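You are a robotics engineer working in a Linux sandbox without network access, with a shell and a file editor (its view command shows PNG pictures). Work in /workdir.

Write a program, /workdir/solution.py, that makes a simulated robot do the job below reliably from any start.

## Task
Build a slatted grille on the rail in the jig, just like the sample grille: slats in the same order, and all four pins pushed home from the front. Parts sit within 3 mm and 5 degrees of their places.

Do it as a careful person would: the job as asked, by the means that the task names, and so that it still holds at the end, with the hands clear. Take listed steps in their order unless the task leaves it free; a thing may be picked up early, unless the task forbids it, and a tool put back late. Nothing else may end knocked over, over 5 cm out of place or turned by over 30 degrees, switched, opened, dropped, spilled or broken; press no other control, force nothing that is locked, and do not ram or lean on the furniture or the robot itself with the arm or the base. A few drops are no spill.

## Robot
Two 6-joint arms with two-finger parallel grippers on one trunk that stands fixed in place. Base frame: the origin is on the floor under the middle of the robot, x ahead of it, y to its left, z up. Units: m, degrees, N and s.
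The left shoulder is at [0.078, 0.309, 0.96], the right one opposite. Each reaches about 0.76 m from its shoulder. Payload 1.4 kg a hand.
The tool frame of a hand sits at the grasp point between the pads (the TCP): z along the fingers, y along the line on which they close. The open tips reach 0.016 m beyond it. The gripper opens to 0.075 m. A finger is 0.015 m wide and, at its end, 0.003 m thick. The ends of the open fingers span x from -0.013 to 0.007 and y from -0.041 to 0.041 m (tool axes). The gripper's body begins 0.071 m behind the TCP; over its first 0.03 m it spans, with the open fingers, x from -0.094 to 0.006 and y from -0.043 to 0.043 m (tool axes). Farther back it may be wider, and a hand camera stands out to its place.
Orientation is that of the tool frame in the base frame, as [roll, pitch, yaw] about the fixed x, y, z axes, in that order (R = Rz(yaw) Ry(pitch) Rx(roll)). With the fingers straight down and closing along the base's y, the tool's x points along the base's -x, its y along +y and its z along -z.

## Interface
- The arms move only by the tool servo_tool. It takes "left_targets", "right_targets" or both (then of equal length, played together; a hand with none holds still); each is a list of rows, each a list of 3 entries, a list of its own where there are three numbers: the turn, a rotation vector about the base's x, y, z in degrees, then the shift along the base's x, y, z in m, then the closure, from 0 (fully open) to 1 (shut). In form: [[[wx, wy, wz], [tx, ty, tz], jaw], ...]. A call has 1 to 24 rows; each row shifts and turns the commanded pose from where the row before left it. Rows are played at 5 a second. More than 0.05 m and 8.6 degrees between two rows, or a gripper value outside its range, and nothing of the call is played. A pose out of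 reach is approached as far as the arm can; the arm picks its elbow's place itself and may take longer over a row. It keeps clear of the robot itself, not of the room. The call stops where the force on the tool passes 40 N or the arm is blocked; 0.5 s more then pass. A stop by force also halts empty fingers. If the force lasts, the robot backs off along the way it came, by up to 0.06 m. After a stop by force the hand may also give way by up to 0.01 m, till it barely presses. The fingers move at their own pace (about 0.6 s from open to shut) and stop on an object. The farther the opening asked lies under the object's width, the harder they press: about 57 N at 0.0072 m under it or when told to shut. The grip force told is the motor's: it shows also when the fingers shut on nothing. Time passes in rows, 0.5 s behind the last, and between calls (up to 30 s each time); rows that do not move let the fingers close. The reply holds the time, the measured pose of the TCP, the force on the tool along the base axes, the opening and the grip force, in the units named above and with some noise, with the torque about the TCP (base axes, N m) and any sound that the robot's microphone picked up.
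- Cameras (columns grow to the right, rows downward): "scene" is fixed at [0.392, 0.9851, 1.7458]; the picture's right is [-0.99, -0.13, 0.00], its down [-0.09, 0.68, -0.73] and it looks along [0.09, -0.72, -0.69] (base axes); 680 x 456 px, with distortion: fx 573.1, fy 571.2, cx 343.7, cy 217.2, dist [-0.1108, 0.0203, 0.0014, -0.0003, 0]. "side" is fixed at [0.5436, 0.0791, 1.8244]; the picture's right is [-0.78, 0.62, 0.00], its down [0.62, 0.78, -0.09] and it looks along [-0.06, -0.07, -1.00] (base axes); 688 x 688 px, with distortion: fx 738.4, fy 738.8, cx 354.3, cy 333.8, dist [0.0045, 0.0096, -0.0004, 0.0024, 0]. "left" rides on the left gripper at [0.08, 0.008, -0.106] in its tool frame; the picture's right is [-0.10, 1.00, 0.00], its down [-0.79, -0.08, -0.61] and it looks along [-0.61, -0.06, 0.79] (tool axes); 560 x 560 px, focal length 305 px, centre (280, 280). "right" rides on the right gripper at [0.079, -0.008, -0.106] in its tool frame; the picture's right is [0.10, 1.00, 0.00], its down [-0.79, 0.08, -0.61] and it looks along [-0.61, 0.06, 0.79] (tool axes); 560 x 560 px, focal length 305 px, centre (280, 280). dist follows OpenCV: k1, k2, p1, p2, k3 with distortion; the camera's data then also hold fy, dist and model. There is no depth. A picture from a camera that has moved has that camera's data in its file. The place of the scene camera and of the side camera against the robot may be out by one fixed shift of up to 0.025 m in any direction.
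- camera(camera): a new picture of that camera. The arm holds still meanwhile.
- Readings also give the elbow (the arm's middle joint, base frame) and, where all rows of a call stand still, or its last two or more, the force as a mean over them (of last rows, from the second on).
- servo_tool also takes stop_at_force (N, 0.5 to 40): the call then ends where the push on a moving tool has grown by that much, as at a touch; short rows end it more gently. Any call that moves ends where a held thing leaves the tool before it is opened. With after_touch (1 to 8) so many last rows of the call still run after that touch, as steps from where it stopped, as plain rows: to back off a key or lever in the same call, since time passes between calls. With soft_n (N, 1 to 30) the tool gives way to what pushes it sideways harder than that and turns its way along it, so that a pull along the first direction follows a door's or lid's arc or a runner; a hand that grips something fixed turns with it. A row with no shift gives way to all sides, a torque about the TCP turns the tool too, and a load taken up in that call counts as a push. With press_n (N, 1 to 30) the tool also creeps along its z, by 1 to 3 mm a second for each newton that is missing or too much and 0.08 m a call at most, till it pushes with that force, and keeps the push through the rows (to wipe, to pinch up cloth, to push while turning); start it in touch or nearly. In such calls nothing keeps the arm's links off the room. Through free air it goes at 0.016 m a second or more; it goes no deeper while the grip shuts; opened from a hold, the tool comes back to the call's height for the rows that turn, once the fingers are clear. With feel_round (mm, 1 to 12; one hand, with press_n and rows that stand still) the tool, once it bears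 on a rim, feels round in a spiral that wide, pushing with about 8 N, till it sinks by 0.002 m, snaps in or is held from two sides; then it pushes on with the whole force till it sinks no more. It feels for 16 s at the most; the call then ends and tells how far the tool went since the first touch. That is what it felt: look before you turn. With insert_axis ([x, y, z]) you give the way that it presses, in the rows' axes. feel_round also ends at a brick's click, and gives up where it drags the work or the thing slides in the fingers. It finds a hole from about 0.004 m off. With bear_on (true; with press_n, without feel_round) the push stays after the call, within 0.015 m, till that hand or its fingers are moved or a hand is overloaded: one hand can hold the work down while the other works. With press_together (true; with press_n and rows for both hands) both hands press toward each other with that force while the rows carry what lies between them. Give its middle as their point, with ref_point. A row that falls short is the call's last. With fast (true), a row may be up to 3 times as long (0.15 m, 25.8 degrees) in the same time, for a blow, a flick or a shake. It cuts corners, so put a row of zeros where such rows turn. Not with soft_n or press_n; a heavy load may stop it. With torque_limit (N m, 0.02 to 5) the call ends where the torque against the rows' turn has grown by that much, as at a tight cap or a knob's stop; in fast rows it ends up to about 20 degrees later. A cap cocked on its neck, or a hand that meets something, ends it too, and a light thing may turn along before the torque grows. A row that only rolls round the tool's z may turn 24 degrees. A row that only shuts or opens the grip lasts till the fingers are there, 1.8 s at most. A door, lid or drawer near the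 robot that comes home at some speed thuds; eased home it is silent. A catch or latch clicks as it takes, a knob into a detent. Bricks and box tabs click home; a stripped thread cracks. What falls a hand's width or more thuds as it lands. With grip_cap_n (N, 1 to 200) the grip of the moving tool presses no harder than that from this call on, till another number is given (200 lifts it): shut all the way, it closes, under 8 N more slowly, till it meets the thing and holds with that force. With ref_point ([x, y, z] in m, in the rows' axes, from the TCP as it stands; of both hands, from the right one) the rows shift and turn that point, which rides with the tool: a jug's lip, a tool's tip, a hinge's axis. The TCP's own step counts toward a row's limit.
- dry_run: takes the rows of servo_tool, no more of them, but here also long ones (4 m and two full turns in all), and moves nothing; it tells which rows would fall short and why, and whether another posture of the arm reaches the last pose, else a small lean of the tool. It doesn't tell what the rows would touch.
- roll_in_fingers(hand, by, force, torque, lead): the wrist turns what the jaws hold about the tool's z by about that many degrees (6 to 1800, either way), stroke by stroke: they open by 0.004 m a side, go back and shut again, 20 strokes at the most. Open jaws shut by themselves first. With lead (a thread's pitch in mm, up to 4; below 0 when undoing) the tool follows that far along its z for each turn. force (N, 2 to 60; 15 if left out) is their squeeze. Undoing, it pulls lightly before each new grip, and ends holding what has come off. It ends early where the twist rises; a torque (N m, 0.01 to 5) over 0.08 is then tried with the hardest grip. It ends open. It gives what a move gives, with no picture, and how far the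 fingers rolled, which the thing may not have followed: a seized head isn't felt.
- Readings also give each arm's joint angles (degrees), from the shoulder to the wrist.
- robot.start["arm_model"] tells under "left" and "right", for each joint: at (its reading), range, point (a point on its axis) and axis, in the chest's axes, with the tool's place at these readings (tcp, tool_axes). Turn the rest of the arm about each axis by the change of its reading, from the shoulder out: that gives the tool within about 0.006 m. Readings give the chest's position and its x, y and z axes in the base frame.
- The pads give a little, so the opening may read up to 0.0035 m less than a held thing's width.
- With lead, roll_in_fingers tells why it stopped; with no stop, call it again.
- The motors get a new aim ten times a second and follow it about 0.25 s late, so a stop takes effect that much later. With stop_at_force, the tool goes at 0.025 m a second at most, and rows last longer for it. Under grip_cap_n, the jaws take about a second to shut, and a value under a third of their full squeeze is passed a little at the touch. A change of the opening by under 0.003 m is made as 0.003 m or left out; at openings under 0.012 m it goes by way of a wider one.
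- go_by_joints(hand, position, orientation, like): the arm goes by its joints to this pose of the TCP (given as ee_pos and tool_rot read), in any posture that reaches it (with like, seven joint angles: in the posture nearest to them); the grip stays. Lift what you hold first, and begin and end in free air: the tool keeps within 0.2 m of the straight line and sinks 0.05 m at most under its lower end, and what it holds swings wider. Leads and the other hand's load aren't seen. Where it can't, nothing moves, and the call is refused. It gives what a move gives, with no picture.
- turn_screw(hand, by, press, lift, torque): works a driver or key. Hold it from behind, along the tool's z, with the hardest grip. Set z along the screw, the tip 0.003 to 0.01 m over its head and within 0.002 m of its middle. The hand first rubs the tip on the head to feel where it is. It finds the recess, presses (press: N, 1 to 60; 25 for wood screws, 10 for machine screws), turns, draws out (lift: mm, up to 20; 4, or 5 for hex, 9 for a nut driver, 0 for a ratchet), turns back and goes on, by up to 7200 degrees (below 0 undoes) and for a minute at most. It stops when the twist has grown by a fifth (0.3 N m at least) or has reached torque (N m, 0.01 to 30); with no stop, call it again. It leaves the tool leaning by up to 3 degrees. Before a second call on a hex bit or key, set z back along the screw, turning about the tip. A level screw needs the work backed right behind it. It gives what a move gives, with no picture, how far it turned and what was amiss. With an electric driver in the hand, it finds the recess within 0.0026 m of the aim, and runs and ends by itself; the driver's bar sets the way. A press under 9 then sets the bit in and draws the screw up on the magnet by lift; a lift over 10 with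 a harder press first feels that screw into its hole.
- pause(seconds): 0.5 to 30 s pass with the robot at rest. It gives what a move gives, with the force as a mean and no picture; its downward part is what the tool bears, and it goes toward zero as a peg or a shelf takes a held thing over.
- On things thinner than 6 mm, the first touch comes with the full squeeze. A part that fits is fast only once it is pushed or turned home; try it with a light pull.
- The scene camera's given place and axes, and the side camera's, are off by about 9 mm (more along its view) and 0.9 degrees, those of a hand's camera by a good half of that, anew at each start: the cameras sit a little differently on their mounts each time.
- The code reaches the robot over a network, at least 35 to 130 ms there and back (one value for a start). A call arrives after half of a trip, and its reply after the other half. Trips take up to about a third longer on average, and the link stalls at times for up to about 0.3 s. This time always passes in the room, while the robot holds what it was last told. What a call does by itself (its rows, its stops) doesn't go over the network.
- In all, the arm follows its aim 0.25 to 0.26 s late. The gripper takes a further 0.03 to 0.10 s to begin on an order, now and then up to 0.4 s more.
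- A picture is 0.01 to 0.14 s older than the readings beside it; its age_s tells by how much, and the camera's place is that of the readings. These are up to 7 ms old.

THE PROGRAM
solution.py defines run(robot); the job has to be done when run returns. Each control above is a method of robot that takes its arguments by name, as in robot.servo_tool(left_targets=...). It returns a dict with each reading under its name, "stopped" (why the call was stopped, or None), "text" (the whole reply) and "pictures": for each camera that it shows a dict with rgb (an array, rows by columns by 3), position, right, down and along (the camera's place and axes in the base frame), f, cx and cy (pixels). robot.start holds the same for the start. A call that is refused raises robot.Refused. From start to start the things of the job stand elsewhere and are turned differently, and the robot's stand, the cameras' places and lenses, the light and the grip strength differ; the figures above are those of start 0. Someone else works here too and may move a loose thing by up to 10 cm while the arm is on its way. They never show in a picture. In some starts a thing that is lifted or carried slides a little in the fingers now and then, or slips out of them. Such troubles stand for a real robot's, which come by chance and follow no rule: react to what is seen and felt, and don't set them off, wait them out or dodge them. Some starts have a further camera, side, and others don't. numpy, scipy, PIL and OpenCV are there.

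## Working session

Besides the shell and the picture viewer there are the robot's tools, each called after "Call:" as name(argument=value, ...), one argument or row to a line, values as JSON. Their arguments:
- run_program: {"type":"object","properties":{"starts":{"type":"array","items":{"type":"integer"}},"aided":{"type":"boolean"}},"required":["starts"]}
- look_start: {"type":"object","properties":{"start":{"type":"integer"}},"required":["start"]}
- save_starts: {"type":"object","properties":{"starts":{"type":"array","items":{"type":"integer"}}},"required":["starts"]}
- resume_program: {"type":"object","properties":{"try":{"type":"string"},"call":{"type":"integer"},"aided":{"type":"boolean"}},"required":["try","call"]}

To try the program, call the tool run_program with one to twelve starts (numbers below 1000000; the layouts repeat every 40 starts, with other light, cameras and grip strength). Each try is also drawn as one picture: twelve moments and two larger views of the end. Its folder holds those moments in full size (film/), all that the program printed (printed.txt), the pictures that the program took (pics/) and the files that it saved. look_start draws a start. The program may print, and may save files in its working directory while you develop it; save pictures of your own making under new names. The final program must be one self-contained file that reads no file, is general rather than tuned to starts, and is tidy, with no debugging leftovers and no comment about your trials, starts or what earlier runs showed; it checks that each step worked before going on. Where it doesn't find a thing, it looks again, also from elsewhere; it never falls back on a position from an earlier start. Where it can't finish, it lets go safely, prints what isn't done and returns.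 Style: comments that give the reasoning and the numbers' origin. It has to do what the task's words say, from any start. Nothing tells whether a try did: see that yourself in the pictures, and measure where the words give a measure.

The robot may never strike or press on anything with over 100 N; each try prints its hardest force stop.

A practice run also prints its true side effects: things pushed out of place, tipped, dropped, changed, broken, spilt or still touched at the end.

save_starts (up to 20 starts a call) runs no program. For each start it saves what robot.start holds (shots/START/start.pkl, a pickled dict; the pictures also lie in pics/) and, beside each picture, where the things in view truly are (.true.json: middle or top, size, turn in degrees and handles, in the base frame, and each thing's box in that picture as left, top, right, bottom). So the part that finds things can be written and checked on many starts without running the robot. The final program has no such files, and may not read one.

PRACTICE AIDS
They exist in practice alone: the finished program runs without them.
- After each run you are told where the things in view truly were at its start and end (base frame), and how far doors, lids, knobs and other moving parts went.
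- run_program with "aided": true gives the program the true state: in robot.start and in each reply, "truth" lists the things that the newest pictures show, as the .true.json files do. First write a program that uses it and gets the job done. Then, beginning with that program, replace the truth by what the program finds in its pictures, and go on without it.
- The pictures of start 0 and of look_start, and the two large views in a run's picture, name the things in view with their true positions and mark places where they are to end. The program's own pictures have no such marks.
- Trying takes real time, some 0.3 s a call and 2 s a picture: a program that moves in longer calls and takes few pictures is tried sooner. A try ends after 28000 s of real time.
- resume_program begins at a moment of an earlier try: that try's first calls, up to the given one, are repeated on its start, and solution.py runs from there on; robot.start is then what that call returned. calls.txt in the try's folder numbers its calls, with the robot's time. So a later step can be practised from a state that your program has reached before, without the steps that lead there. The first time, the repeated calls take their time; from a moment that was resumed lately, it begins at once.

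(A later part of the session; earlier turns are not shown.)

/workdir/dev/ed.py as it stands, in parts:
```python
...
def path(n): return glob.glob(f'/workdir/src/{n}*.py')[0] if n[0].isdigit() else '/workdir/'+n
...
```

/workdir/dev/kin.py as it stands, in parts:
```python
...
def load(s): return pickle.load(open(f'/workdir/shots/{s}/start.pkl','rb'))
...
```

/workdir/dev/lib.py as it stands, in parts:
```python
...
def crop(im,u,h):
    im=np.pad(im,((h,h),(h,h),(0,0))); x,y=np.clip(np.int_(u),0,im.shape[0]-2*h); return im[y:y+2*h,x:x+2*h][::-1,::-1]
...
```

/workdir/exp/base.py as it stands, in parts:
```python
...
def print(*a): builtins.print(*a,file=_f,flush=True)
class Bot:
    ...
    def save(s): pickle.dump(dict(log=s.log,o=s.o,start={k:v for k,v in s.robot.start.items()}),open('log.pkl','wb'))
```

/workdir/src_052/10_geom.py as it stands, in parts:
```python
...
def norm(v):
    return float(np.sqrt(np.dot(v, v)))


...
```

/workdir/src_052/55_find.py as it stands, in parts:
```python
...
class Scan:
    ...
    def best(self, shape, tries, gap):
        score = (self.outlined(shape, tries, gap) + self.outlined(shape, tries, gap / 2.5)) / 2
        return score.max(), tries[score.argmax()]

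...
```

Call:
run_program(
  starts=[400,402,405,409,411,418,421,427,428,439],
  aided=false,
)

```text
start 400: the program ran to its end; ended at 1975 s after 984 calls; force stops 0; side effects: none; picture: runs/053_start400/film.png
truly, at the start (base frame, m): grille stile middle [0.412, 0.041, 0.749], turned -8.0 degrees; grille stile middle [0.503, 0.041, 0.749], turned -9.0 degrees; white slat middle [0.405, -0.25, 0.754], turned -90.0 degrees; beech slat middle [0.405, 0.29, 0.758], turned -90.0 degrees; walnut slat middle [0.557, -0.25, 0.754], turned -90.0 degrees; beech slat middle [0.443, 0.29, 0.758], turned -90.0 degrees; white slat middle [0.443, -0.25, 0.754], turned -90.0 degrees; beech slat middle [0.481, 0.29, 0.758], turned -90.0 degrees; white slat middle [0.481, -0.25, 0.754], turned -90.0 degrees; beech slat middle [0.519, 0.29, 0.758], turned -90.0 degrees; walnut slat middle [0.595, -0.25, 0.754], turned -90.0 degrees; beech slat middle [0.557, 0.29, 0.758], turned -90.0 degrees; white slat middle [0.519, -0.25, 0.754], turned -90.0 degrees; top grille rail middle [0.731, -0.158, 0.756], turned -108.0 degrees; walnut pin middle [0.67, 0.358, 0.757], turned -90.0 degrees; walnut pin middle [0.67, 0.313, 0.757], turned -90.0 degrees
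truly, at the end (base frame, m): grille stile middle [0.595, 0.107, 0.909], turned -90.0 degrees; grille stile middle [0.596, -0.067, 0.909], turned 90.0 degrees; white slat middle [0.595, 0.02, 0.826], turned -90.0 degrees; beech slat middle [0.595, 0.021, 0.843], turned -90.0 degrees; walnut slat middle [0.595, 0.02, 0.859], turned 90.0 degrees; beech slat middle [0.595, 0.021, 0.876], turned -90.0 degrees; white slat middle [0.595, 0.02, 0.892], turned -90.0 degrees; beech slat middle [0.595, 0.02, 0.908], turned 90.0 degrees; white slat middle [0.595, 0.021, 0.925], turned 90.0 degrees; beech slat middle [0.595, 0.021, 0.941], turned -90.0 degrees; walnut slat middle [0.595, 0.021, 0.958], turned -90.0 degrees; beech slat middle [0.595, 0.021, 0.974], turned -90.0 degrees; white slat middle [0.595, 0.021, 0.991], turned 90.0 degrees; top grille rail middle [0.595, 0.02, 1.015], turned -90.0 degrees; walnut pin middle [0.591, -0.069, 0.809], turned 90.0 degrees; walnut pin middle [0.59, 0.109, 0.809], turned 90.0 degrees
The grille is built.

start 402: the program ran to its end; ended at 1828 s after 918 calls; force stops 0; side effects: none; picture: runs/053_start402/film.png
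truly, at the start (base frame, m): grille stile middle [0.251, -0.079, 0.749], turned 10.0 degrees; grille stile middle [0.363, -0.015, 0.749], turned 6.0 degrees; white slat middle [0.255, -0.3, 0.754], turned -90.0 degrees; beech slat middle [0.255, 0.24, 0.758], turned -90.0 degrees; walnut slat middle [0.407, -0.3, 0.754], turned -90.0 degrees; beech slat middle [0.293, 0.24, 0.758], turned -90.0 degrees; white slat middle [0.293, -0.3, 0.754], turned -90.0 degrees; beech slat middle [0.331, 0.24, 0.758], turned -90.0 degrees; white slat middle [0.331, -0.3, 0.754], turned -90.0 degrees; beech slat middle [0.369, 0.24, 0.758], turned -90.0 degrees; walnut slat middle [0.445, -0.3, 0.754], turned -90.0 degrees; beech slat middle [0.407, 0.24, 0.758], turned -90.0 degrees; white slat middle [0.369, -0.3, 0.754], turned -90.0 degrees; top grille rail middle [0.629, -0.283, 0.756], turned -58.0 degrees; walnut pin middle [0.52, 0.307, 0.757], turned -90.0 degrees; walnut pin middle [0.52, 0.262, 0.757], turned -90.0 degrees
truly, at the end (base frame, m): grille stile middle [0.445, 0.057, 0.909], turned -90.0 degrees; grille stile middle [0.446, -0.117, 0.909], turned 90.0 degrees; white slat middle [0.445, -0.03, 0.826], turned -90.0 degrees; beech slat middle [0.445, -0.03, 0.843], turned -90.0 degrees; walnut slat middle [0.445, -0.03, 0.859], turned 90.0 degrees; beech slat middle [0.445, -0.03, 0.876], turned -90.0 degrees; white slat middle [0.445, -0.029, 0.892], turned -90.0 degrees; beech slat middle [0.445, -0.03, 0.908], turned -90.0 degrees; white slat middle [0.445, -0.03, 0.925], turned -90.0 degrees; beech slat middle [0.445, -0.03, 0.941], turned 90.0 degrees; walnut slat middle [0.445, -0.03, 0.958], turned -90.0 degrees; beech slat middle [0.445,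 -0.03, 0.974], turned -90.0 degrees; white slat middle [0.446, -0.03, 0.991], turned -90.0 degrees; top grille rail middle [0.445, -0.03, 1.015], turned 90.0 degrees; walnut pin middle [0.441, -0.119, 0.809], turned 92.0 degrees; walnut pin middle [0.44, 0.06, 0.809], turned -81.0 degrees
The grille is built.

start 405: the program ran to its end; ended at 2198 s after 1126 calls; force stops 0; side effects: none; picture: runs/053_start405/film.png
truly, at the start (base frame, m): grille stile middle [0.393, 0.049, 0.749], turned 1.0 degrees; grille stile middle [0.489, 0.045, 0.749], turned -16.0 degrees; white slat middle [0.405, -0.25, 0.754], turned -90.0 degrees; beech slat middle [0.405, 0.29, 0.758], turned -90.0 degrees; walnut slat middle [0.557, -0.25, 0.754], turned -90.0 degrees; beech slat middle [0.443, 0.29, 0.758], turned -90.0 degrees; white slat middle [0.443, -0.25, 0.754], turned -90.0 degrees; beech slat middle [0.481, 0.29, 0.758], turned -90.0 degrees; white slat middle [0.481, -0.25, 0.754], turned -90.0 degrees; beech slat middle [0.519, 0.29, 0.758], turned -90.0 degrees; walnut slat middle [0.595, -0.25, 0.754], turned -90.0 degrees; beech slat middle [0.557, 0.29, 0.758], turned -90.0 degrees; white slat middle [0.519, -0.25, 0.754], turned -90.0 degrees; top grille rail middle [0.785, -0.133, 0.756], turned 87.0 degrees; walnut pin middle [0.67, 0.357, 0.757], turned -90.0 degrees; walnut pin middle [0.67, 0.312, 0.757], turned -90.0 degrees
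truly, at the end (base frame, m): grille stile middle [0.596, 0.107, 0.909], turned -90.0 degrees; grille stile middle [0.595, -0.067, 0.909], turned 89.0 degrees; white slat middle [0.595, 0.02, 0.826], turned -90.0 degrees; beech slat middle [0.595, 0.02, 0.843], turned -90.0 degrees; walnut slat middle [0.595, 0.02, 0.859], turned 90.0 degrees; beech slat middle [0.595, 0.02, 0.876], turned -90.0 degrees; white slat middle [0.595, 0.021, 0.892], turned -90.0 degrees; beech slat middle [0.596, 0.021, 0.908], turned 90.0 degrees; white slat middle [0.596, 0.02, 0.925], turned 90.0 degrees; beech slat middle [0.595, 0.021, 0.941], turned -90.0 degrees; walnut slat middle [0.595, 0.021, 0.958], turned -90.0 degrees; beech slat middle [0.595, 0.021, 0.974], turned -90.0 degrees; white slat middle [0.595, 0.021, 0.991], turned 90.0 degrees; top grille rail middle [0.595, 0.02, 1.015], turned 90.0 degrees; walnut pin middle [0.591, -0.069, 0.809], turned 89.0 degrees; walnut pin middle [0.591, 0.109, 0.809], turned 90.0 degrees
The grille is built.

start 409: the program ran to its end; ended at 1835 s after 919 calls; force stops 0; side effects: none; picture: runs/053_start409/film.png
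truly, at the start (base frame, m): grille stile middle [0.356, 0.007, 0.749], turned 6.0 degrees; grille stile middle [0.437, 0.066, 0.749], turned 15.0 degrees; white slat middle [0.355, -0.25, 0.754], turned -90.0 degrees; beech slat middle [0.355, 0.29, 0.758], turned -90.0 degrees; walnut slat middle [0.507, -0.25, 0.754], turned -90.0 degrees; beech slat middle [0.393, 0.29, 0.758], turned -90.0 degrees; white slat middle [0.393, -0.25, 0.754], turned -90.0 degrees; beech slat middle [0.431, 0.29, 0.758], turned -90.0 degrees; white slat middle [0.431, -0.25, 0.754], turned -90.0 degrees; beech slat middle [0.469, 0.29, 0.758], turned -90.0 degrees; walnut slat middle [0.545, -0.25, 0.754], turned -90.0 degrees; beech slat middle [0.507, 0.29, 0.758], turned -90.0 degrees; white slat middle [0.469, -0.25, 0.754], turned -90.0 degrees; top grille rail middle [0.682, -0.178, 0.756], turned 68.0 degrees; walnut pin middle [0.62, 0.358, 0.757], turned -90.0 degrees; walnut pin middle [0.62, 0.313, 0.757], turned -90.0 degrees
truly, at the end (base frame, m): grille stile middle [0.545, 0.108, 0.909], turned -90.0 degrees; grille stile middle [0.546, -0.066, 0.909], turned 90.0 degrees; white slat middle [0.545, 0.02, 0.826], turned -90.0 degrees; beech slat middle [0.545, 0.021, 0.843], turned -90.0 degrees; walnut slat middle [0.545, 0.021, 0.859], turned -90.0 degrees; beech slat middle [0.545, 0.02, 0.876], turned -90.0 degrees; white slat middle [0.545, 0.02, 0.892], turned -90.0 degrees; beech slat middle [0.545, 0.021, 0.908], turned -90.0 degrees; white slat middle [0.545, 0.021, 0.925], turned -90.0 degrees; beech slat middle [0.546, 0.021, 0.941], turned 90.0 degrees; walnut slat middle [0.546, 0.021, 0.958], turned -90.0 degrees; beech slat middle [0.546,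 0.021, 0.974], turned -90.0 degrees; white slat middle [0.546, 0.021, 0.991], turned 90.0 degrees; top grille rail middle [0.545, 0.021, 1.015], turned 90.0 degrees; walnut pin middle [0.541, -0.068, 0.809], turned -90.0 degrees; walnut pin middle [0.54, 0.109, 0.809], turned 80.0 degrees
The grille is built.

start 411: the program ran to its end; ended at 2245 s after 1093 calls; force stops 0; side effects: none; picture: runs/053_start411/film.png
truly, at the start (base frame, m): grille stile middle [0.311, -0.125, 0.749], turned -1.0 degrees; grille stile middle [0.381, -0.056, 0.749], turned 11.0 degrees; white slat middle [0.305, -0.35, 0.754], turned -90.0 degrees; beech slat middle [0.305, 0.19, 0.758], turned -90.0 degrees; walnut slat middle [0.457, -0.35, 0.754], turned -90.0 degrees; beech slat middle [0.343, 0.19, 0.758], turned -90.0 degrees; white slat middle [0.343, -0.35, 0.754], turned -90.0 degrees; beech slat middle [0.381, 0.19, 0.758], turned -90.0 degrees; white slat middle [0.381, -0.35, 0.754], turned -90.0 degrees; beech slat middle [0.419, 0.19, 0.758], turned -90.0 degrees; walnut slat middle [0.495, -0.35, 0.754], turned -90.0 degrees; beech slat middle [0.457, 0.19, 0.758], turned -90.0 degrees; white slat middle [0.419, -0.35, 0.754], turned -90.0 degrees; top grille rail middle [0.588, -0.306, 0.756], turned -117.0 degrees; walnut pin middle [0.57, 0.258, 0.757], turned -90.0 degrees; walnut pin middle [0.57, 0.213, 0.757], turned -90.0 degrees
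truly, at the end (base frame, m): grille stile middle [0.495, 0.007, 0.909], turned -90.0 degrees; grille stile middle [0.495, -0.167, 0.909], turned 89.0 degrees; white slat middle [0.495, -0.08, 0.826], turned -90.0 degrees; beech slat middle [0.495, -0.079, 0.843], turned -90.0 degrees; walnut slat middle [0.495, -0.08, 0.859], turned 90.0 degrees; beech slat middle [0.495, -0.08, 0.876], turned 90.0 degrees; white slat middle [0.495, -0.08, 0.892], turned 90.0 degrees; beech slat middle [0.495, -0.08, 0.908], turned -90.0 degrees; white slat middle [0.495, -0.08, 0.925], turned -90.0 degrees; beech slat middle [0.495, -0.08, 0.941], turned -90.0 degrees; walnut slat middle [0.495, -0.08, 0.958], turned -90.0 degrees; beech slat middle [0.495, -0.08, 0.974], turned 90.0 degrees; white slat middle [0.495, -0.08, 0.991], turned 90.0 degrees; top grille rail middle [0.495, -0.08, 1.015], turned -90.0 degrees; walnut pin middle [0.489, -0.169, 0.809], turned 90.0 degrees; walnut pin middle [0.491, 0.009, 0.809], turned 90.0 degrees
The grille is built.

start 418: the program ran to its end; ended at 1833 s after 939 calls; force stops 0; side effects: none; picture: runs/053_start418/film.png
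truly, at the start (base frame, m): grille stile middle [0.379, 0.073, 0.749], turned -2.0 degrees; grille stile middle [0.443, 0.066, 0.749], turned -9.0 degrees; white slat middle [0.405, -0.2, 0.754], turned -90.0 degrees; beech slat middle [0.405, 0.34, 0.758], turned -90.0 degrees; walnut slat middle [0.557, -0.2, 0.754], turned -90.0 degrees; beech slat middle [0.443, 0.34, 0.758], turned -90.0 degrees; white slat middle [0.443, -0.2, 0.754], turned -90.0 degrees; beech slat middle [0.481, 0.34, 0.758], turned -90.0 degrees; white slat middle [0.481, -0.2, 0.754], turned -90.0 degrees; beech slat middle [0.519, 0.34, 0.758], turned -90.0 degrees; walnut slat middle [0.595, -0.2, 0.754], turned -90.0 degrees; beech slat middle [0.557, 0.34, 0.758], turned -90.0 degrees; white slat middle [0.519, -0.2, 0.754], turned -90.0 degrees; top grille rail middle [0.731, -0.137, 0.756], turned 84.0 degrees; walnut pin middle [0.67, 0.408, 0.757], turned -90.0 degrees; walnut pin middle [0.67, 0.363, 0.757], turned -90.0 degrees
truly, at the end (base frame, m): grille stile middle [0.595, 0.157, 0.909], turned -90.0 degrees; grille stile middle [0.596, -0.017, 0.909], turned 90.0 degrees; white slat middle [0.595, 0.07, 0.826], turned -90.0 degrees; beech slat middle [0.595, 0.071, 0.843], turned -90.0 degrees; walnut slat middle [0.595, 0.071, 0.859], turned 90.0 degrees; beech slat middle [0.595, 0.071, 0.876], turned 90.0 degrees; white slat middle [0.595, 0.071, 0.892], turned -90.0 degrees; beech slat middle [0.595, 0.071, 0.908], turned -90.0 degrees; white slat middle [0.595, 0.071, 0.925], turned -90.0 degrees; beech slat middle [0.595, 0.07, 0.941], turned -90.0 degrees; walnut slat middle [0.595, 0.071, 0.958], turned -90.0 degrees; beech slat middle [0.595, 0.071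, 0.974], turned 90.0 degrees; white slat middle [0.595, 0.071, 0.991], turned 90.0 degrees; top grille rail middle [0.596, 0.07, 1.015], turned 90.0 degrees; walnut pin middle [0.591, -0.018, 0.809], turned 90.0 degrees; walnut pin middle [0.59, 0.159, 0.809], turned 89.0 degrees
The grille is built.

start 421: the program ran to its end; ended at 2055 s after 1016 calls; force stops 0; side effects: none; picture: runs/053_start421/film.png
truly, at the start (base frame, m): grille stile middle [0.255, 0.003, 0.749], turned -5.0 degrees; grille stile middle [0.315, -0.091, 0.749], turned 4.0 degrees; white slat middle [0.255, -0.3, 0.754], turned -90.0 degrees; beech slat middle [0.255, 0.24, 0.758], turned -90.0 degrees; walnut slat middle [0.407, -0.3, 0.754], turned -90.0 degrees; beech slat middle [0.293, 0.24, 0.758], turned -90.0 degrees; white slat middle [0.293, -0.3, 0.754], turned -90.0 degrees; beech slat middle [0.331, 0.24, 0.758], turned -90.0 degrees; white slat middle [0.331, -0.3, 0.754], turned -90.0 degrees; beech slat middle [0.369, 0.24, 0.758], turned -90.0 degrees; walnut slat middle [0.445, -0.3, 0.754], turned -90.0 degrees; beech slat middle [0.407, 0.24, 0.758], turned -90.0 degrees; white slat middle [0.369, -0.3, 0.754], turned -90.0 degrees; top grille rail middle [0.621, -0.291, 0.756], turned -63.0 degrees; walnut pin middle [0.52, 0.307, 0.757], turned -90.0 degrees; walnut pin middle [0.52, 0.262, 0.757], turned -90.0 degrees
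truly, at the end (base frame, m): grille stile middle [0.445, 0.057, 0.909], turned -89.0 degrees; grille stile middle [0.445, -0.117, 0.909], turned 90.0 degrees; white slat middle [0.445, -0.03, 0.826], turned -90.0 degrees; beech slat middle [0.445, -0.03, 0.843], turned -90.0 degrees; walnut slat middle [0.445, -0.03, 0.859], turned 90.0 degrees; beech slat middle [0.445, -0.031, 0.876], turned -90.0 degrees; white slat middle [0.445, -0.031, 0.892], turned -90.0 degrees; beech slat middle [0.445, -0.031, 0.908], turned -90.0 degrees; white slat middle [0.445, -0.031, 0.925], turned 90.0 degrees; beech slat middle [0.445, -0.031, 0.941], turned -90.0 degrees; walnut slat middle [0.445, -0.031, 0.958], turned -90.0 degrees; beech slat middle [0.445, -0.03, 0.974], turned -90.0 degrees; white slat middle [0.445, -0.03, 0.991], turned -90.0 degrees; top grille rail middle [0.445, -0.03, 1.015], turned 90.0 degrees; walnut pin middle [0.44, -0.12, 1.01], turned 101.0 degrees; walnut pin middle [0.44, 0.059, 0.809], turned -79.0 degrees
The grille is built.

start 427: the program ran to its end; ended at 1771 s after 891 calls; force stops 0; side effects: none; picture: runs/053_start427/film.png
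truly, at the start (base frame, m): grille stile middle [0.31, 0.076, 0.749], turned -5.0 degrees; grille stile middle [0.407, 0.109, 0.749], turned -14.0 degrees; white slat middle [0.305, -0.2, 0.754], turned -90.0 degrees; beech slat middle [0.305, 0.34, 0.758], turned -90.0 degrees; walnut slat middle [0.457, -0.2, 0.754], turned -90.0 degrees; beech slat middle [0.343, 0.34, 0.758], turned -90.0 degrees; white slat middle [0.343, -0.2, 0.754], turned -90.0 degrees; beech slat middle [0.381, 0.34, 0.758], turned -90.0 degrees; white slat middle [0.381, -0.2, 0.754], turned -90.0 degrees; beech slat middle [0.419, 0.34, 0.758], turned -90.0 degrees; walnut slat middle [0.495, -0.2, 0.754], turned -90.0 degrees; beech slat middle [0.457, 0.34, 0.758], turned -90.0 degrees; white slat middle [0.419, -0.2, 0.754], turned -90.0 degrees; top grille rail middle [0.608, -0.166, 0.756], turned -113.0 degrees; walnut pin middle [0.57, 0.408, 0.757], turned -90.0 degrees; walnut pin middle [0.57, 0.363, 0.757], turned -90.0 degrees
truly, at the end (base frame, m): grille stile middle [0.494, 0.157, 0.909], turned -90.0 degrees; grille stile middle [0.496, -0.017, 0.909], turned 90.0 degrees; white slat middle [0.495, 0.07, 0.826], turned -90.0 degrees; beech slat middle [0.495, 0.07, 0.843], turned 90.0 degrees; walnut slat middle [0.495, 0.07, 0.859], turned 90.0 degrees; beech slat middle [0.495, 0.07, 0.876], turned -90.0 degrees; white slat middle [0.495, 0.07, 0.892], turned -90.0 degrees; beech slat middle [0.495, 0.069, 0.908], turned -90.0 degrees; white slat middle [0.495, 0.07, 0.925], turned -90.0 degrees; beech slat middle [0.495, 0.07, 0.941], turned -90.0 degrees; walnut slat middle [0.495, 0.07, 0.958], turned -90.0 degrees; beech slat middle [0.495, 0.069, 0.974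], turned -90.0 degrees; white slat middle [0.495, 0.069, 0.991], turned -90.0 degrees; top grille rail middle [0.495, 0.069, 1.015], turned -90.0 degrees; walnut pin middle [0.489, 0.159, 1.01], turned 91.0 degrees; walnut pin middle [0.491, -0.02, 1.01], turned 80.0 degrees
The grille is built.

start 428: the program ran to its end; ended at 2032 s after 1033 calls; force stops 0; side effects: none; picture: runs/053_start428/film.png
truly, at the start (base frame, m): grille stile middle [0.409, 0.054, 0.749], turned 7.0 degrees; grille stile middle [0.519, 0.081, 0.749], turned -2.0 degrees; white slat middle [0.405, -0.2, 0.754], turned -90.0 degrees; beech slat middle [0.376, 0.347, 0.743], turned -90.0 degrees; walnut slat middle [0.557, -0.2, 0.754], turned -90.0 degrees; beech slat middle [0.443, 0.34, 0.758], turned -90.0 degrees; white slat middle [0.443, -0.2, 0.754], turned -90.0 degrees; beech slat middle [0.481, 0.34, 0.758], turned -90.0 degrees; white slat middle [0.481, -0.2, 0.754], turned -90.0 degrees; beech slat middle [0.519, 0.34, 0.758], turned -90.0 degrees; walnut slat middle [0.595, -0.2, 0.754], turned -90.0 degrees; beech slat middle [0.557, 0.34, 0.758], turned -90.0 degrees; white slat middle [0.519, -0.2, 0.754], turned -90.0 degrees; top grille rail middle [0.725, -0.175, 0.756], turned -103.0 degrees; walnut pin middle [0.67, 0.408, 0.757], turned -90.0 degrees; walnut pin middle [0.67, 0.363, 0.757], turned -90.0 degrees
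truly, at the end (base frame, m): grille stile middle [0.595, 0.157, 0.909], turned -90.0 degrees; grille stile middle [0.596, -0.017, 0.909], turned 90.0 degrees; white slat middle [0.595, 0.071, 0.826], turned -90.0 degrees; beech slat middle [0.595, 0.071, 0.843], turned 90.0 degrees; walnut slat middle [0.595, 0.071, 0.859], turned 90.0 degrees; beech slat middle [0.595, 0.071, 0.876], turned 90.0 degrees; white slat middle [0.595, 0.071, 0.892], turned -90.0 degrees; beech slat middle [0.596, 0.071, 0.908], turned -90.0 degrees; white slat middle [0.596, 0.071, 0.925], turned -90.0 degrees; beech slat middle [0.596, 0.07, 0.941], turned -90.0 degrees; walnut slat middle [0.596, 0.07, 0.958], turned 90.0 degrees; beech slat middle [0.596, 0.07, 0.974], turned -90.0 degrees; white slat middle [0.596, 0.07, 0.991], turned -90.0 degrees; top grille rail middle [0.595, 0.07, 1.015], turned -90.0 degrees; walnut pin middle [0.59, 0.159, 1.01], turned 80.0 degrees; walnut pin middle [0.591, -0.019, 1.01], turned -79.0 degrees
The grille is built.

start 439: the program ran to its end; ended at 1775 s after 939 calls; force stops 0; side effects: none; picture: runs/053_start439/film.png
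truly, at the start (base frame, m): grille stile middle [0.347, 0.128, 0.749], turned 2.0 degrees; grille stile middle [0.463, 0.096, 0.749], turned 5.0 degrees; white slat middle [0.355, -0.15, 0.754], turned -90.0 degrees; beech slat middle [0.355, 0.39, 0.758], turned -90.0 degrees; walnut slat middle [0.507, -0.15, 0.754], turned -90.0 degrees; beech slat middle [0.393, 0.39, 0.758], turned -90.0 degrees; white slat middle [0.393, -0.15, 0.754], turned -90.0 degrees; beech slat middle [0.431, 0.39, 0.758], turned -90.0 degrees; white slat middle [0.431, -0.15, 0.754], turned -90.0 degrees; beech slat middle [0.469, 0.39, 0.758], turned -90.0 degrees; walnut slat middle [0.545, -0.15, 0.754], turned -90.0 degrees; beech slat middle [0.507, 0.39, 0.758], turned -90.0 degrees; white slat middle [0.469, -0.15, 0.754], turned -90.0 degrees; top grille rail middle [0.655, -0.151, 0.756], turned -116.0 degrees; walnut pin middle [0.62, 0.458, 0.757], turned -90.0 degrees; walnut pin middle [0.62, 0.413, 0.757], turned -90.0 degrees
truly, at the end (base frame, m): grille stile middle [0.545, 0.207, 0.909], turned -90.0 degrees; grille stile middle [0.545, 0.033, 0.909], turned 90.0 degrees; white slat middle [0.545, 0.12, 0.826], turned -90.0 degrees; beech slat middle [0.545, 0.121, 0.843], turned -90.0 degrees; walnut slat middle [0.545, 0.121, 0.859], turned 90.0 degrees; beech slat middle [0.545, 0.121, 0.876], turned -90.0 degrees; white slat middle [0.545, 0.12, 0.892], turned -90.0 degrees; beech slat middle [0.545, 0.12, 0.908], turned -90.0 degrees; white slat middle [0.546, 0.12, 0.925], turned -90.0 degrees; beech slat middle [0.546, 0.12, 0.941], turned -90.0 degrees; walnut slat middle [0.546, 0.12, 0.958], turned 90.0 degrees; beech slat middle [0.546, 0.12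, 0.974], turned -90.0 degrees; white slat middle [0.546, 0.12, 0.991], turned -90.0 degrees; top grille rail middle [0.545, 0.12, 1.015], turned -90.0 degrees; walnut pin middle [0.54, 0.032, 1.01], turned 79.0 degrees; walnut pin middle [0.541, 0.209, 0.809], turned -91.0 degrees
The grille is built.
```

```bash
cd /workdir && cp solution.py solution_053_final.py && ls runs/053_start400 runs/053_start400/film && cat runs/053_start400/printed.txt | tail -5 && python3 -c "
from PIL import Image
import glob
for f in sorted(glob.glob('runs/053_start400/film/*.png'))+['runs/053_start400/film.png']: print(f, Image.open(f).size)"; md5sum solution.py
```

```text
runs/053_start400:
calls.txt
film
film.png
pics
printed.txt
solution.py

runs/053_start400/film:
00_0s.png
01_59s.png
02_124s.png
03_185s.png
04_293s.png
05_465s.png
06_717s.png
07_936s.png
08_1156s.png
09_1355s.png
10_1669s.png
11_1975s.png
The grille is built.
runs/053_start400/film/00_0s.png (640, 400)
runs/053_start400/film/01_59s.png (640, 400)
runs/053_start400/film/02_124s.png (640, 400)
runs/053_start400/film/03_185s.png (640, 400)
runs/053_start400/film/04_293s.png (640, 400)
runs/053_start400/film/05_465s.png (640, 400)
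runs/053_start400/film/06_717s.png (640, 400)
runs/053_start400/film/07_936s.png (640, 400)
runs/053_start400/film/08_1156s.png (640, 400)
runs/053_start400/film/09_1355s.png (640, 400)
runs/053_start400/film/10_1669s.png (640, 400)
runs/053_start400/film/11_1975s.png (640, 400)
runs/053_start400/film.png (1280, 1000)
96a07478afe96164a5f455fecf5c7ca6  solution.py
```

View /workdir/runs/053_start400/film.png

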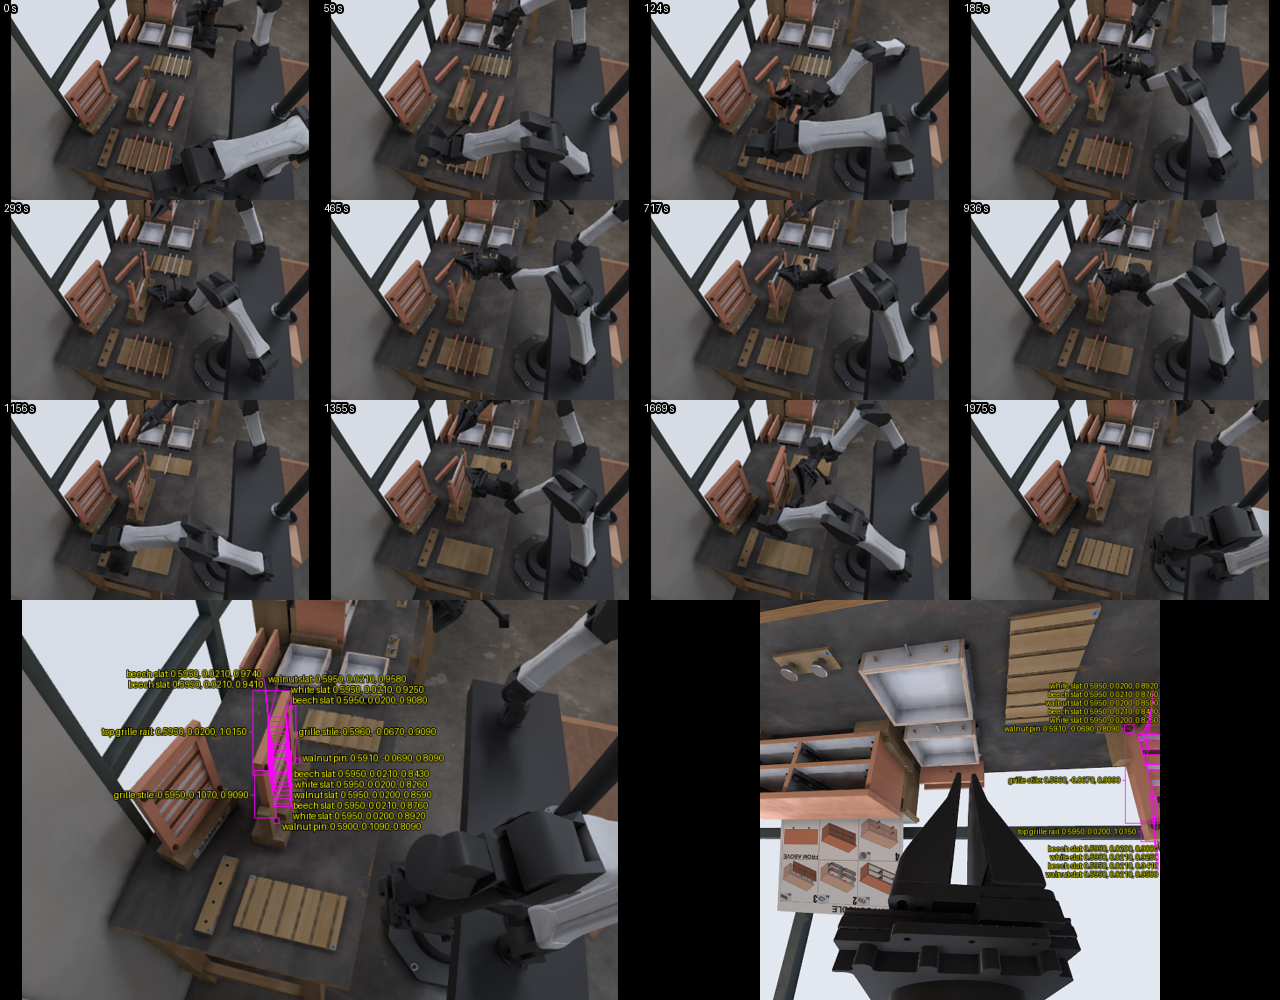

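```bash
cd /workdir && ls runs/053_start400/pics | tail -12; ls runs/053_start400/pics | wc -l; tail -22 runs/053_start400/calls.txt | cut -c1-150; sed -n '2700,2811p' solution.py
```

```text
979_left.json
979_left.png
986_left.json
986_left.png
992_right.json
992_right.png
993_left.json
993_left.png
996_right.json
996_right.png
997_left.json
997_left.png
644
963 1925.5 s camera
964 1926.2 s camera
965 1932.7 s servo_tool
966 1933.5 s servo_tool
967 1933.6 s camera
968 1934.0 s camera
969 1940.2 s servo_tool
970 1941.3 s servo_tool
971 1941.4 s camera
972 1941.8 s camera
973 1948.3 s servo_tool
974 1949.7 s servo_tool
975 1949.8 s camera
976 1950.8 s camera
977 1957.5 s servo_tool
978 1958.3 s servo_tool
979 1958.4 s camera
980 1959.1 s camera
981 1965.3 s servo_tool
982 1970.9 s servo_tool
983 1973.2 s servo_tool
984 1974.5 s servo_tool

# ----------------------------------------------------------------------------
# The job
# ----------------------------------------------------------------------------

class Job(Builder):
    TRIES = 8

    def persist(self, step, *details):
        """Does a step, and after a trouble does it again."""
        for attempt in range(self.TRIES):
            try:
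                if attempt:
                    self.back_out(attempt % 2 == 0)
                return step(*details)
            except (Trouble, self.robot.Refused) as trouble:
                if isinstance(trouble, Stuck) or attempt == self.TRIES - 1:
                    raise Trouble(trouble) from None

    def back_out(self, afresh):
        """Draws the hands straight away from the grille. Afresh, they put down what they hold."""
        grille = Space([(body.shape, body.place()) for body in self.bodies() if body.built or body is self.jig]
                       + self.ghosts())
        self.pace = self.WARY
        for arm in self.arms:
            part = arm.held
            shapes = [(part.shape, part.place())] if part else arm.shapes(arm.q, arm.width)[:2]
            way = Z if part and part.kind is not PIN else -X
            far = next((far for far in np.arange(0, 0.25, 0.01) if grille.clearance(
                [(shape, shifted(T, way * far)) for shape, T in shapes], 0.012, bench=0) >= 0.012), 0)
            if far:
                with contextlib.suppress(Trouble):  # then the next route has to find the way out
                    self.glide(arm, shifted(arm.aim(), way * far), 5 * MM, 0.3)
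        for arm in self.arms:
            if arm.held:
                with contextlib.suppress(Trouble):  # it has to be put down all the same
                    self.check_hold(arm)
            if arm.held and afresh:
                self.put_down(arm.held)

    def add(self, kind, home, step):
        """Builds in a part of a kind. One that is lost and isn't on the bench may have fallen into place."""
        if self.missing(kind):
            self.find_again(self.missing(kind)[0])
        stock = [part for part in self.parts if part.kind is kind and (part.home is home or not part.built)]
        # Of the others, what is held or lies about comes first, and then what is nearest the robot.
        # One that can't be got at waits till its like are out of the way.
        part = min(stock, key=lambda part: (not part.built, part.hemmed, part.known, part.parent in self.fixtures,
                                            part.home is not home, part.place()[0, 3]))
        for arm in self.arms:
            if arm.held and arm.held is not part:
                self.put_down(arm.held)
        part.home = home
        (step if part.known and not part.built else self.see_home)(part)

    def advance(self, steps):
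        """Does the last of the steps, and first any earlier one whose part has come out again."""
        self.undisturbed()
        for kind, home, step in steps:
            if home is steps[-1][1] or not any(part.built and part.home is home for part in self.parts):
                self.stand()
                self.add(kind, home, step)

    def check_pin(self, kind, home, step):
        """Looks from the side, where a gap under the pin's head shows best."""
        self.view(self.spot(home[:3, 3] / MM - 9 * X), 0.14, (-0.5, -np.sign(home[1, 3]), 0.5), 30,
                  of=[part for part in self.parts if part.kind is kind])
        self.add(kind, home, step)

    def build(self):
        self.persist(self.find_fixtures)
        order = self.persist(self.read_sample)
        self.persist(self.find_parts)
        self.assemble(order)

    def assemble(self, order):
        stacks = RAIL_TOP + np.cumsum([0] + [SLAT_WIDTH[material] for material in order])
        steps = [(STILE, stile_place(side), self.set_stile) for side in (1, -1)]
        steps += [(SLATS[material], slat_place(SLATS[material], 1, stack, stack), self.set_slat)
                  for material, stack in zip(order, stacks)]
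        steps += [(RAIL, rail_place(1, STILE_TOP, STILE_TOP), self.set_rail)]
        # The upper pins go first, since they rock the frame.
        steps += [(PIN, pin_place(side, height), self.set_pin)
                  for height in (STILE_TOP + HOLE_DEPTH, RAIL_TOP - HOLE_DEPTH) for side in (1, -1)]
        for done in range(len(steps)):
            self.persist(self.advance, steps[:done + 1])
        # Pushing one pin may work another one out, so they are checked till none needs a push.
        for _ in range(4):
            pushes = self.pushes
            for step in steps[-4:]:
                self.persist(self.check_pin, *step)
            if self.pushes == pushes:
                break

    def clear_away(self):
        self.back_out(afresh=True)
        for arm in self.arms:
            self.travel(arm, arm.parked)


def run(robot):
    job = Job(robot)
    try:
        job.build()
        print("The grille is built.")
    except Trouble as trouble:
        undone = [part.kind.name for part in job.parts if not part.built]
        print(f"Not finished: {trouble}. Not built in: {', '.join(undone) or 'nothing else'}.")
    try:
        job.persist(job.clear_away)
    except Trouble as trouble:
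        print(f"The hands are not clear: {trouble}.")
```

```bash
cd /workdir && cat runs/053_start400/pics/997_left.json | head -40; cat > dev/pinsheet.py <<'EOF'
import sys, json, glob, os, numpy as np
from PIL import Image, ImageDraw
run=sys.argv[1]
jigs={a.split(':')[0]:tuple(map(float,a.split(':')[1].split(','))) for a in sys.argv[3:]}
W=150; S=2
sheet=Image.new('RGB',(4*W*S,len(jigs)*W*S))
for r,(s,(jx,jy)) in enumerate(jigs.items()):
    js=sorted(glob.glob(f'runs/{run}_start{s}/pics/*.json'),key=lambda f:int(os.path.basename(f).split('_')[0]))[-14:]
    for c,(dy,z) in enumerate([(.089,1.010),(-.089,1.010),(.089,.809),(-.089,.809)]):
        p=np.array([jx-.012,jy+dy,z]); best=None
        for f in js:
            d=json.load(open(f)); v=p-np.array(d['position']); q=np.array([v@d['right'],v@d['down'],v@d['along']])
            if q[2]<=0.02: continue
            u=280+305*q[:2]/q[2]
            if abs(u[0]-280)>200 or not 60<u[1]<400: continue
            dist=np.linalg.norm(v)
            if best is None or dist<best[0]+0.005: best=(dist,f,u)
        if best:
            im=Image.open(best[1][:-4]+'png').crop((int(best[2][0]-W/2),int(best[2][1]-W/2),int(best[2][0]+W/2),int(best[2][1]+W/2))).resize((W*S,W*S),Image.LANCZOS)
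            a=np.asarray(im,float); a=255*(a/max(np.percentile(a,99),1)).clip(0,1)**0.7; im=Image.fromarray(a.astype('uint8'))
            ImageDraw.Draw(im).text((3,3),f"{s} {'UL UR LL LR'.split()[c]} {os.path.basename(best[1])[:-5]} {best[0]:.2f}",fill='yellow')
            sheet.paste(im,(c*W*S,r*W*S))
sheet.save(sys.argv[2])
EOF
python3 dev/pinsheet.py 053 dev/a.png 400:.595,.02 402:.445,-.03 405:.595,.02 409:.545,.02 411:.495,-.08; python3 dev/pinsheet.py 053 dev/b.png 418:.595,.07 421:.445,-.03 427:.495,.07 428:.595,.07 439:.545,.12
```

```text
{"position": [0.5146, 0.0591, 0.851], "right": [-0.0591, -0.3135, 0.9477], "down": [-0.9646, -0.2265, -0.1351], "along": [0.257, -0.9222, -0.289], "f": 305.1, "cx": 280.0, "cy": 280.0, "age_s": 0.022}
```

View /workdir/dev/a.png

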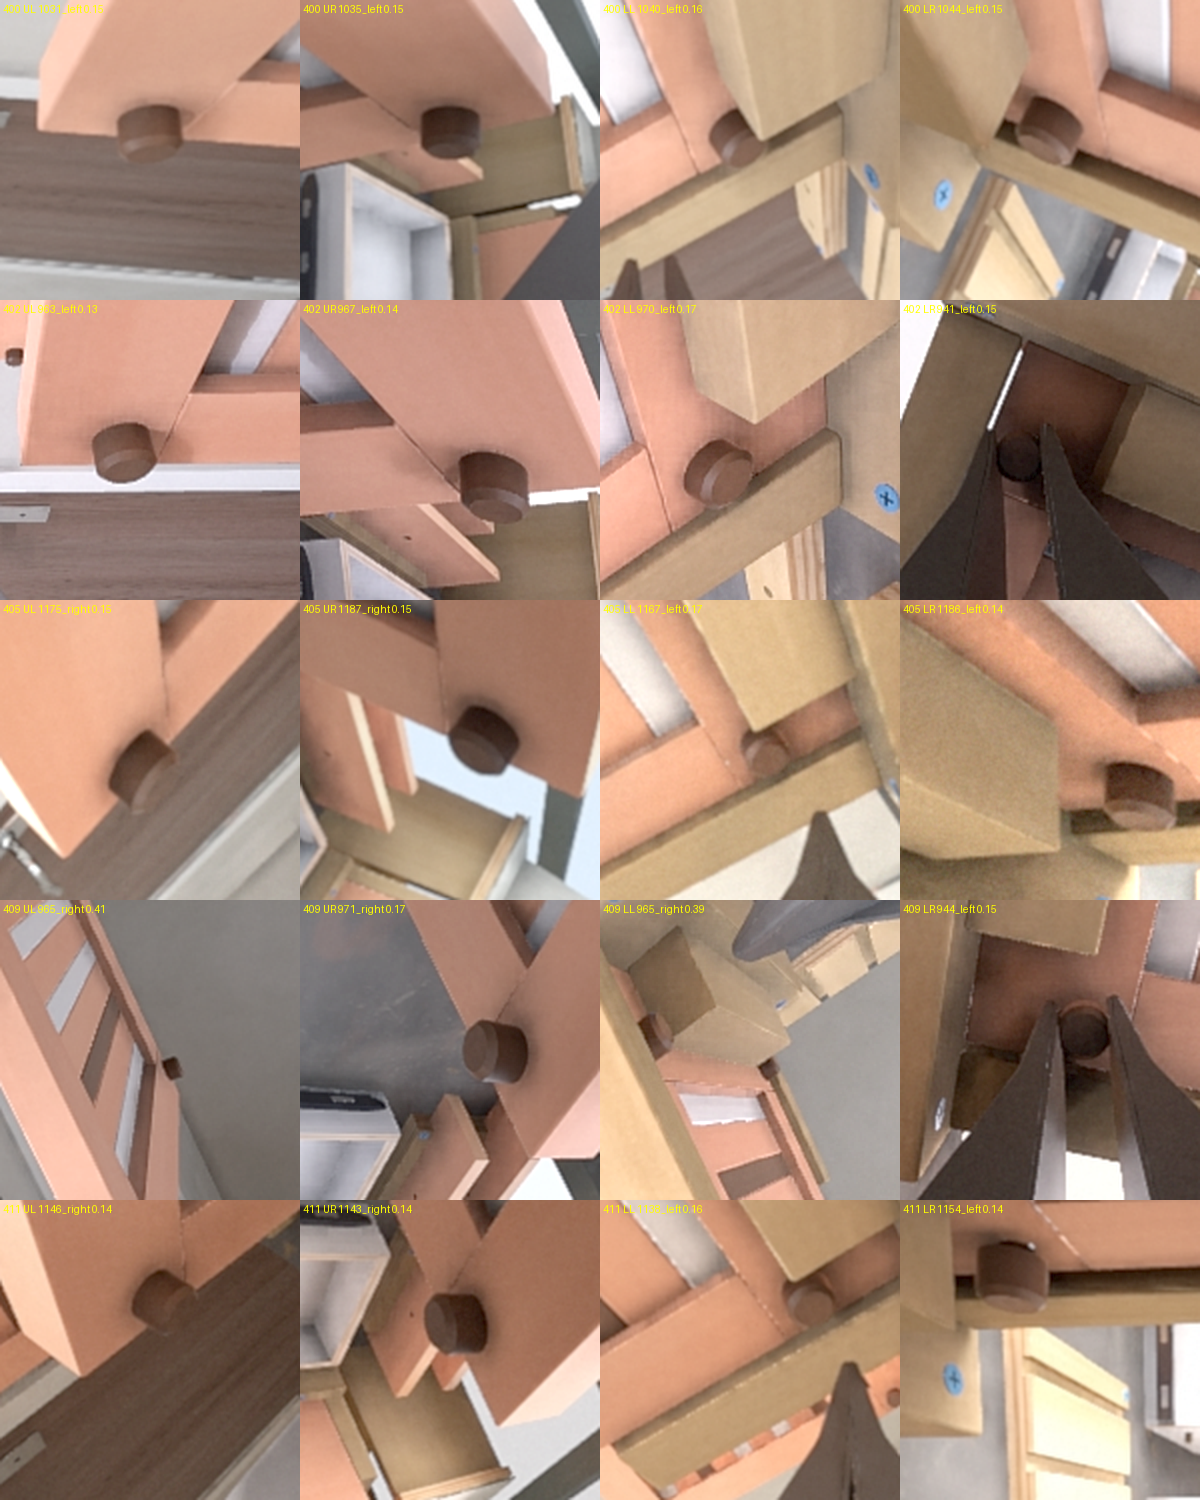

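View /workdir/dev/b.png

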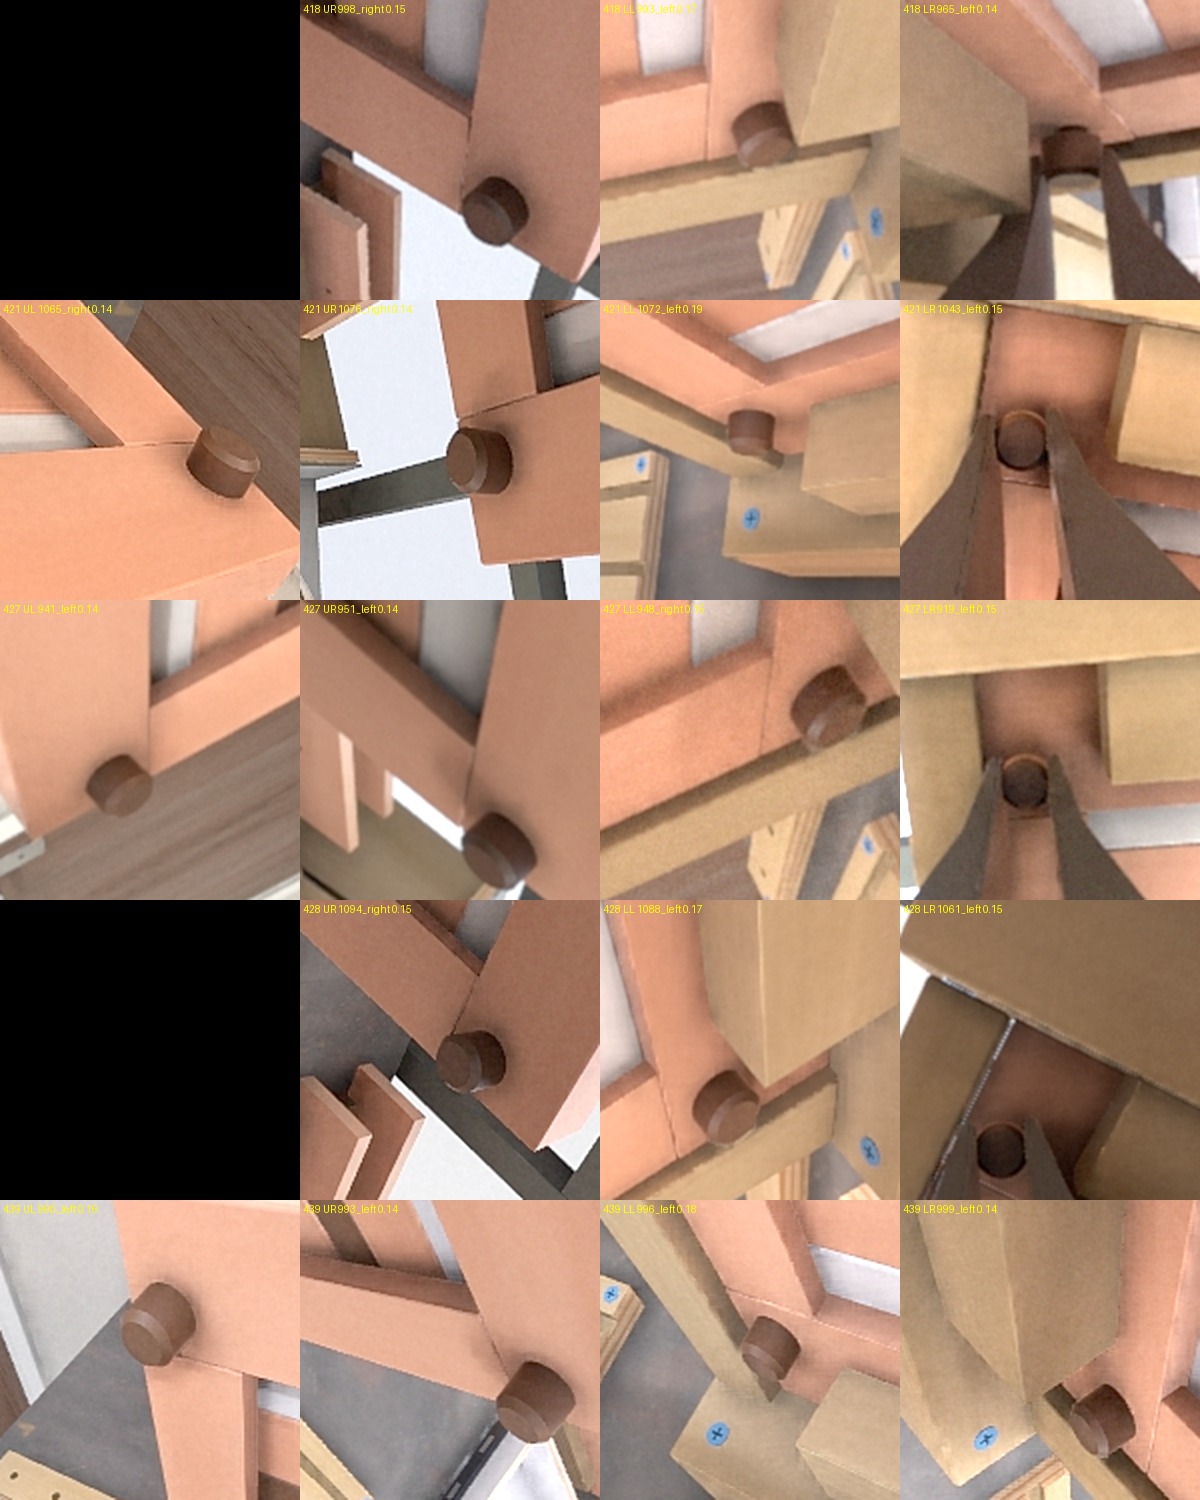

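```bash
cd /workdir && cat > dev/pinsheet2.py <<'EOF'
import sys, json, glob, os, numpy as np
from PIL import Image, ImageDraw
run=sys.argv[1]
W=170; S=1.5; T=int(W*S); C=5
tiles=[]
for a in sys.argv[3:]:
    s,j,names=a.split(':'); jx,jy=map(float,j.split(','))
    js=sorted(glob.glob(f'runs/{run}_start{s}/pics/*.json'),key=lambda f:int(os.path.basename(f).split('_')[0]))[-20:]
    for name in names.split(','):
        dy,z=dict(UL=(.089,1.010),UR=(-.089,1.010),LL=(.089,.809),LR=(-.089,.809))[name]
        p=np.array([jx-.012,jy+dy,z]); best=None
        for f in js:
            d=json.load(open(f)); v=p-np.array(d['position']); q=np.array([v@d['right'],v@d['down'],v@d['along']])
            if q[2]<=0.02: continue
            u=280+305*q[:2]/q[2]
            if abs(u[0]-280)>255 or not 25<u[1]<430: continue
            if np.linalg.norm(v)<0.21: best=(np.linalg.norm(v),f,u)
        im=Image.new('RGB',(T,T))
        if best:
            im=Image.open(best[1][:-4]+'png').crop((int(best[2][0]-W/2),int(best[2][1]-W/2),int(best[2][0]+W/2),int(best[2][1]+W/2))).resize((T,T),Image.LANCZOS)
            a=np.asarray(im,float); a=255*(a/max(np.percentile(a,99),1)).clip(0,1)**0.7; im=Image.fromarray(a.astype('uint8'))
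        ImageDraw.Draw(im).text((3,3),f"{s} {name} {os.path.basename(best[1])[:-5] if best else None} last {os.path.basename(js[-1])[:4]}",fill='blue')
        tiles.append(im)
sheet=Image.new('RGB',(C*T,-(-len(tiles)//C)*T))
for i,t in enumerate(tiles): sheet.paste(t,(i%C*T,i//C*T))
sheet.save(sys.argv[2])
EOF
python3 dev/pinsheet2.py 053 dev/a.png 402:.445,-.03:LR 409:.545,.02:UL,LL,LR 418:.595,.07:UL,LR 421:.445,-.03:LR 427:.495,.07:LR 428:.595,.07:UL,LR
```

```text
(no output)
```

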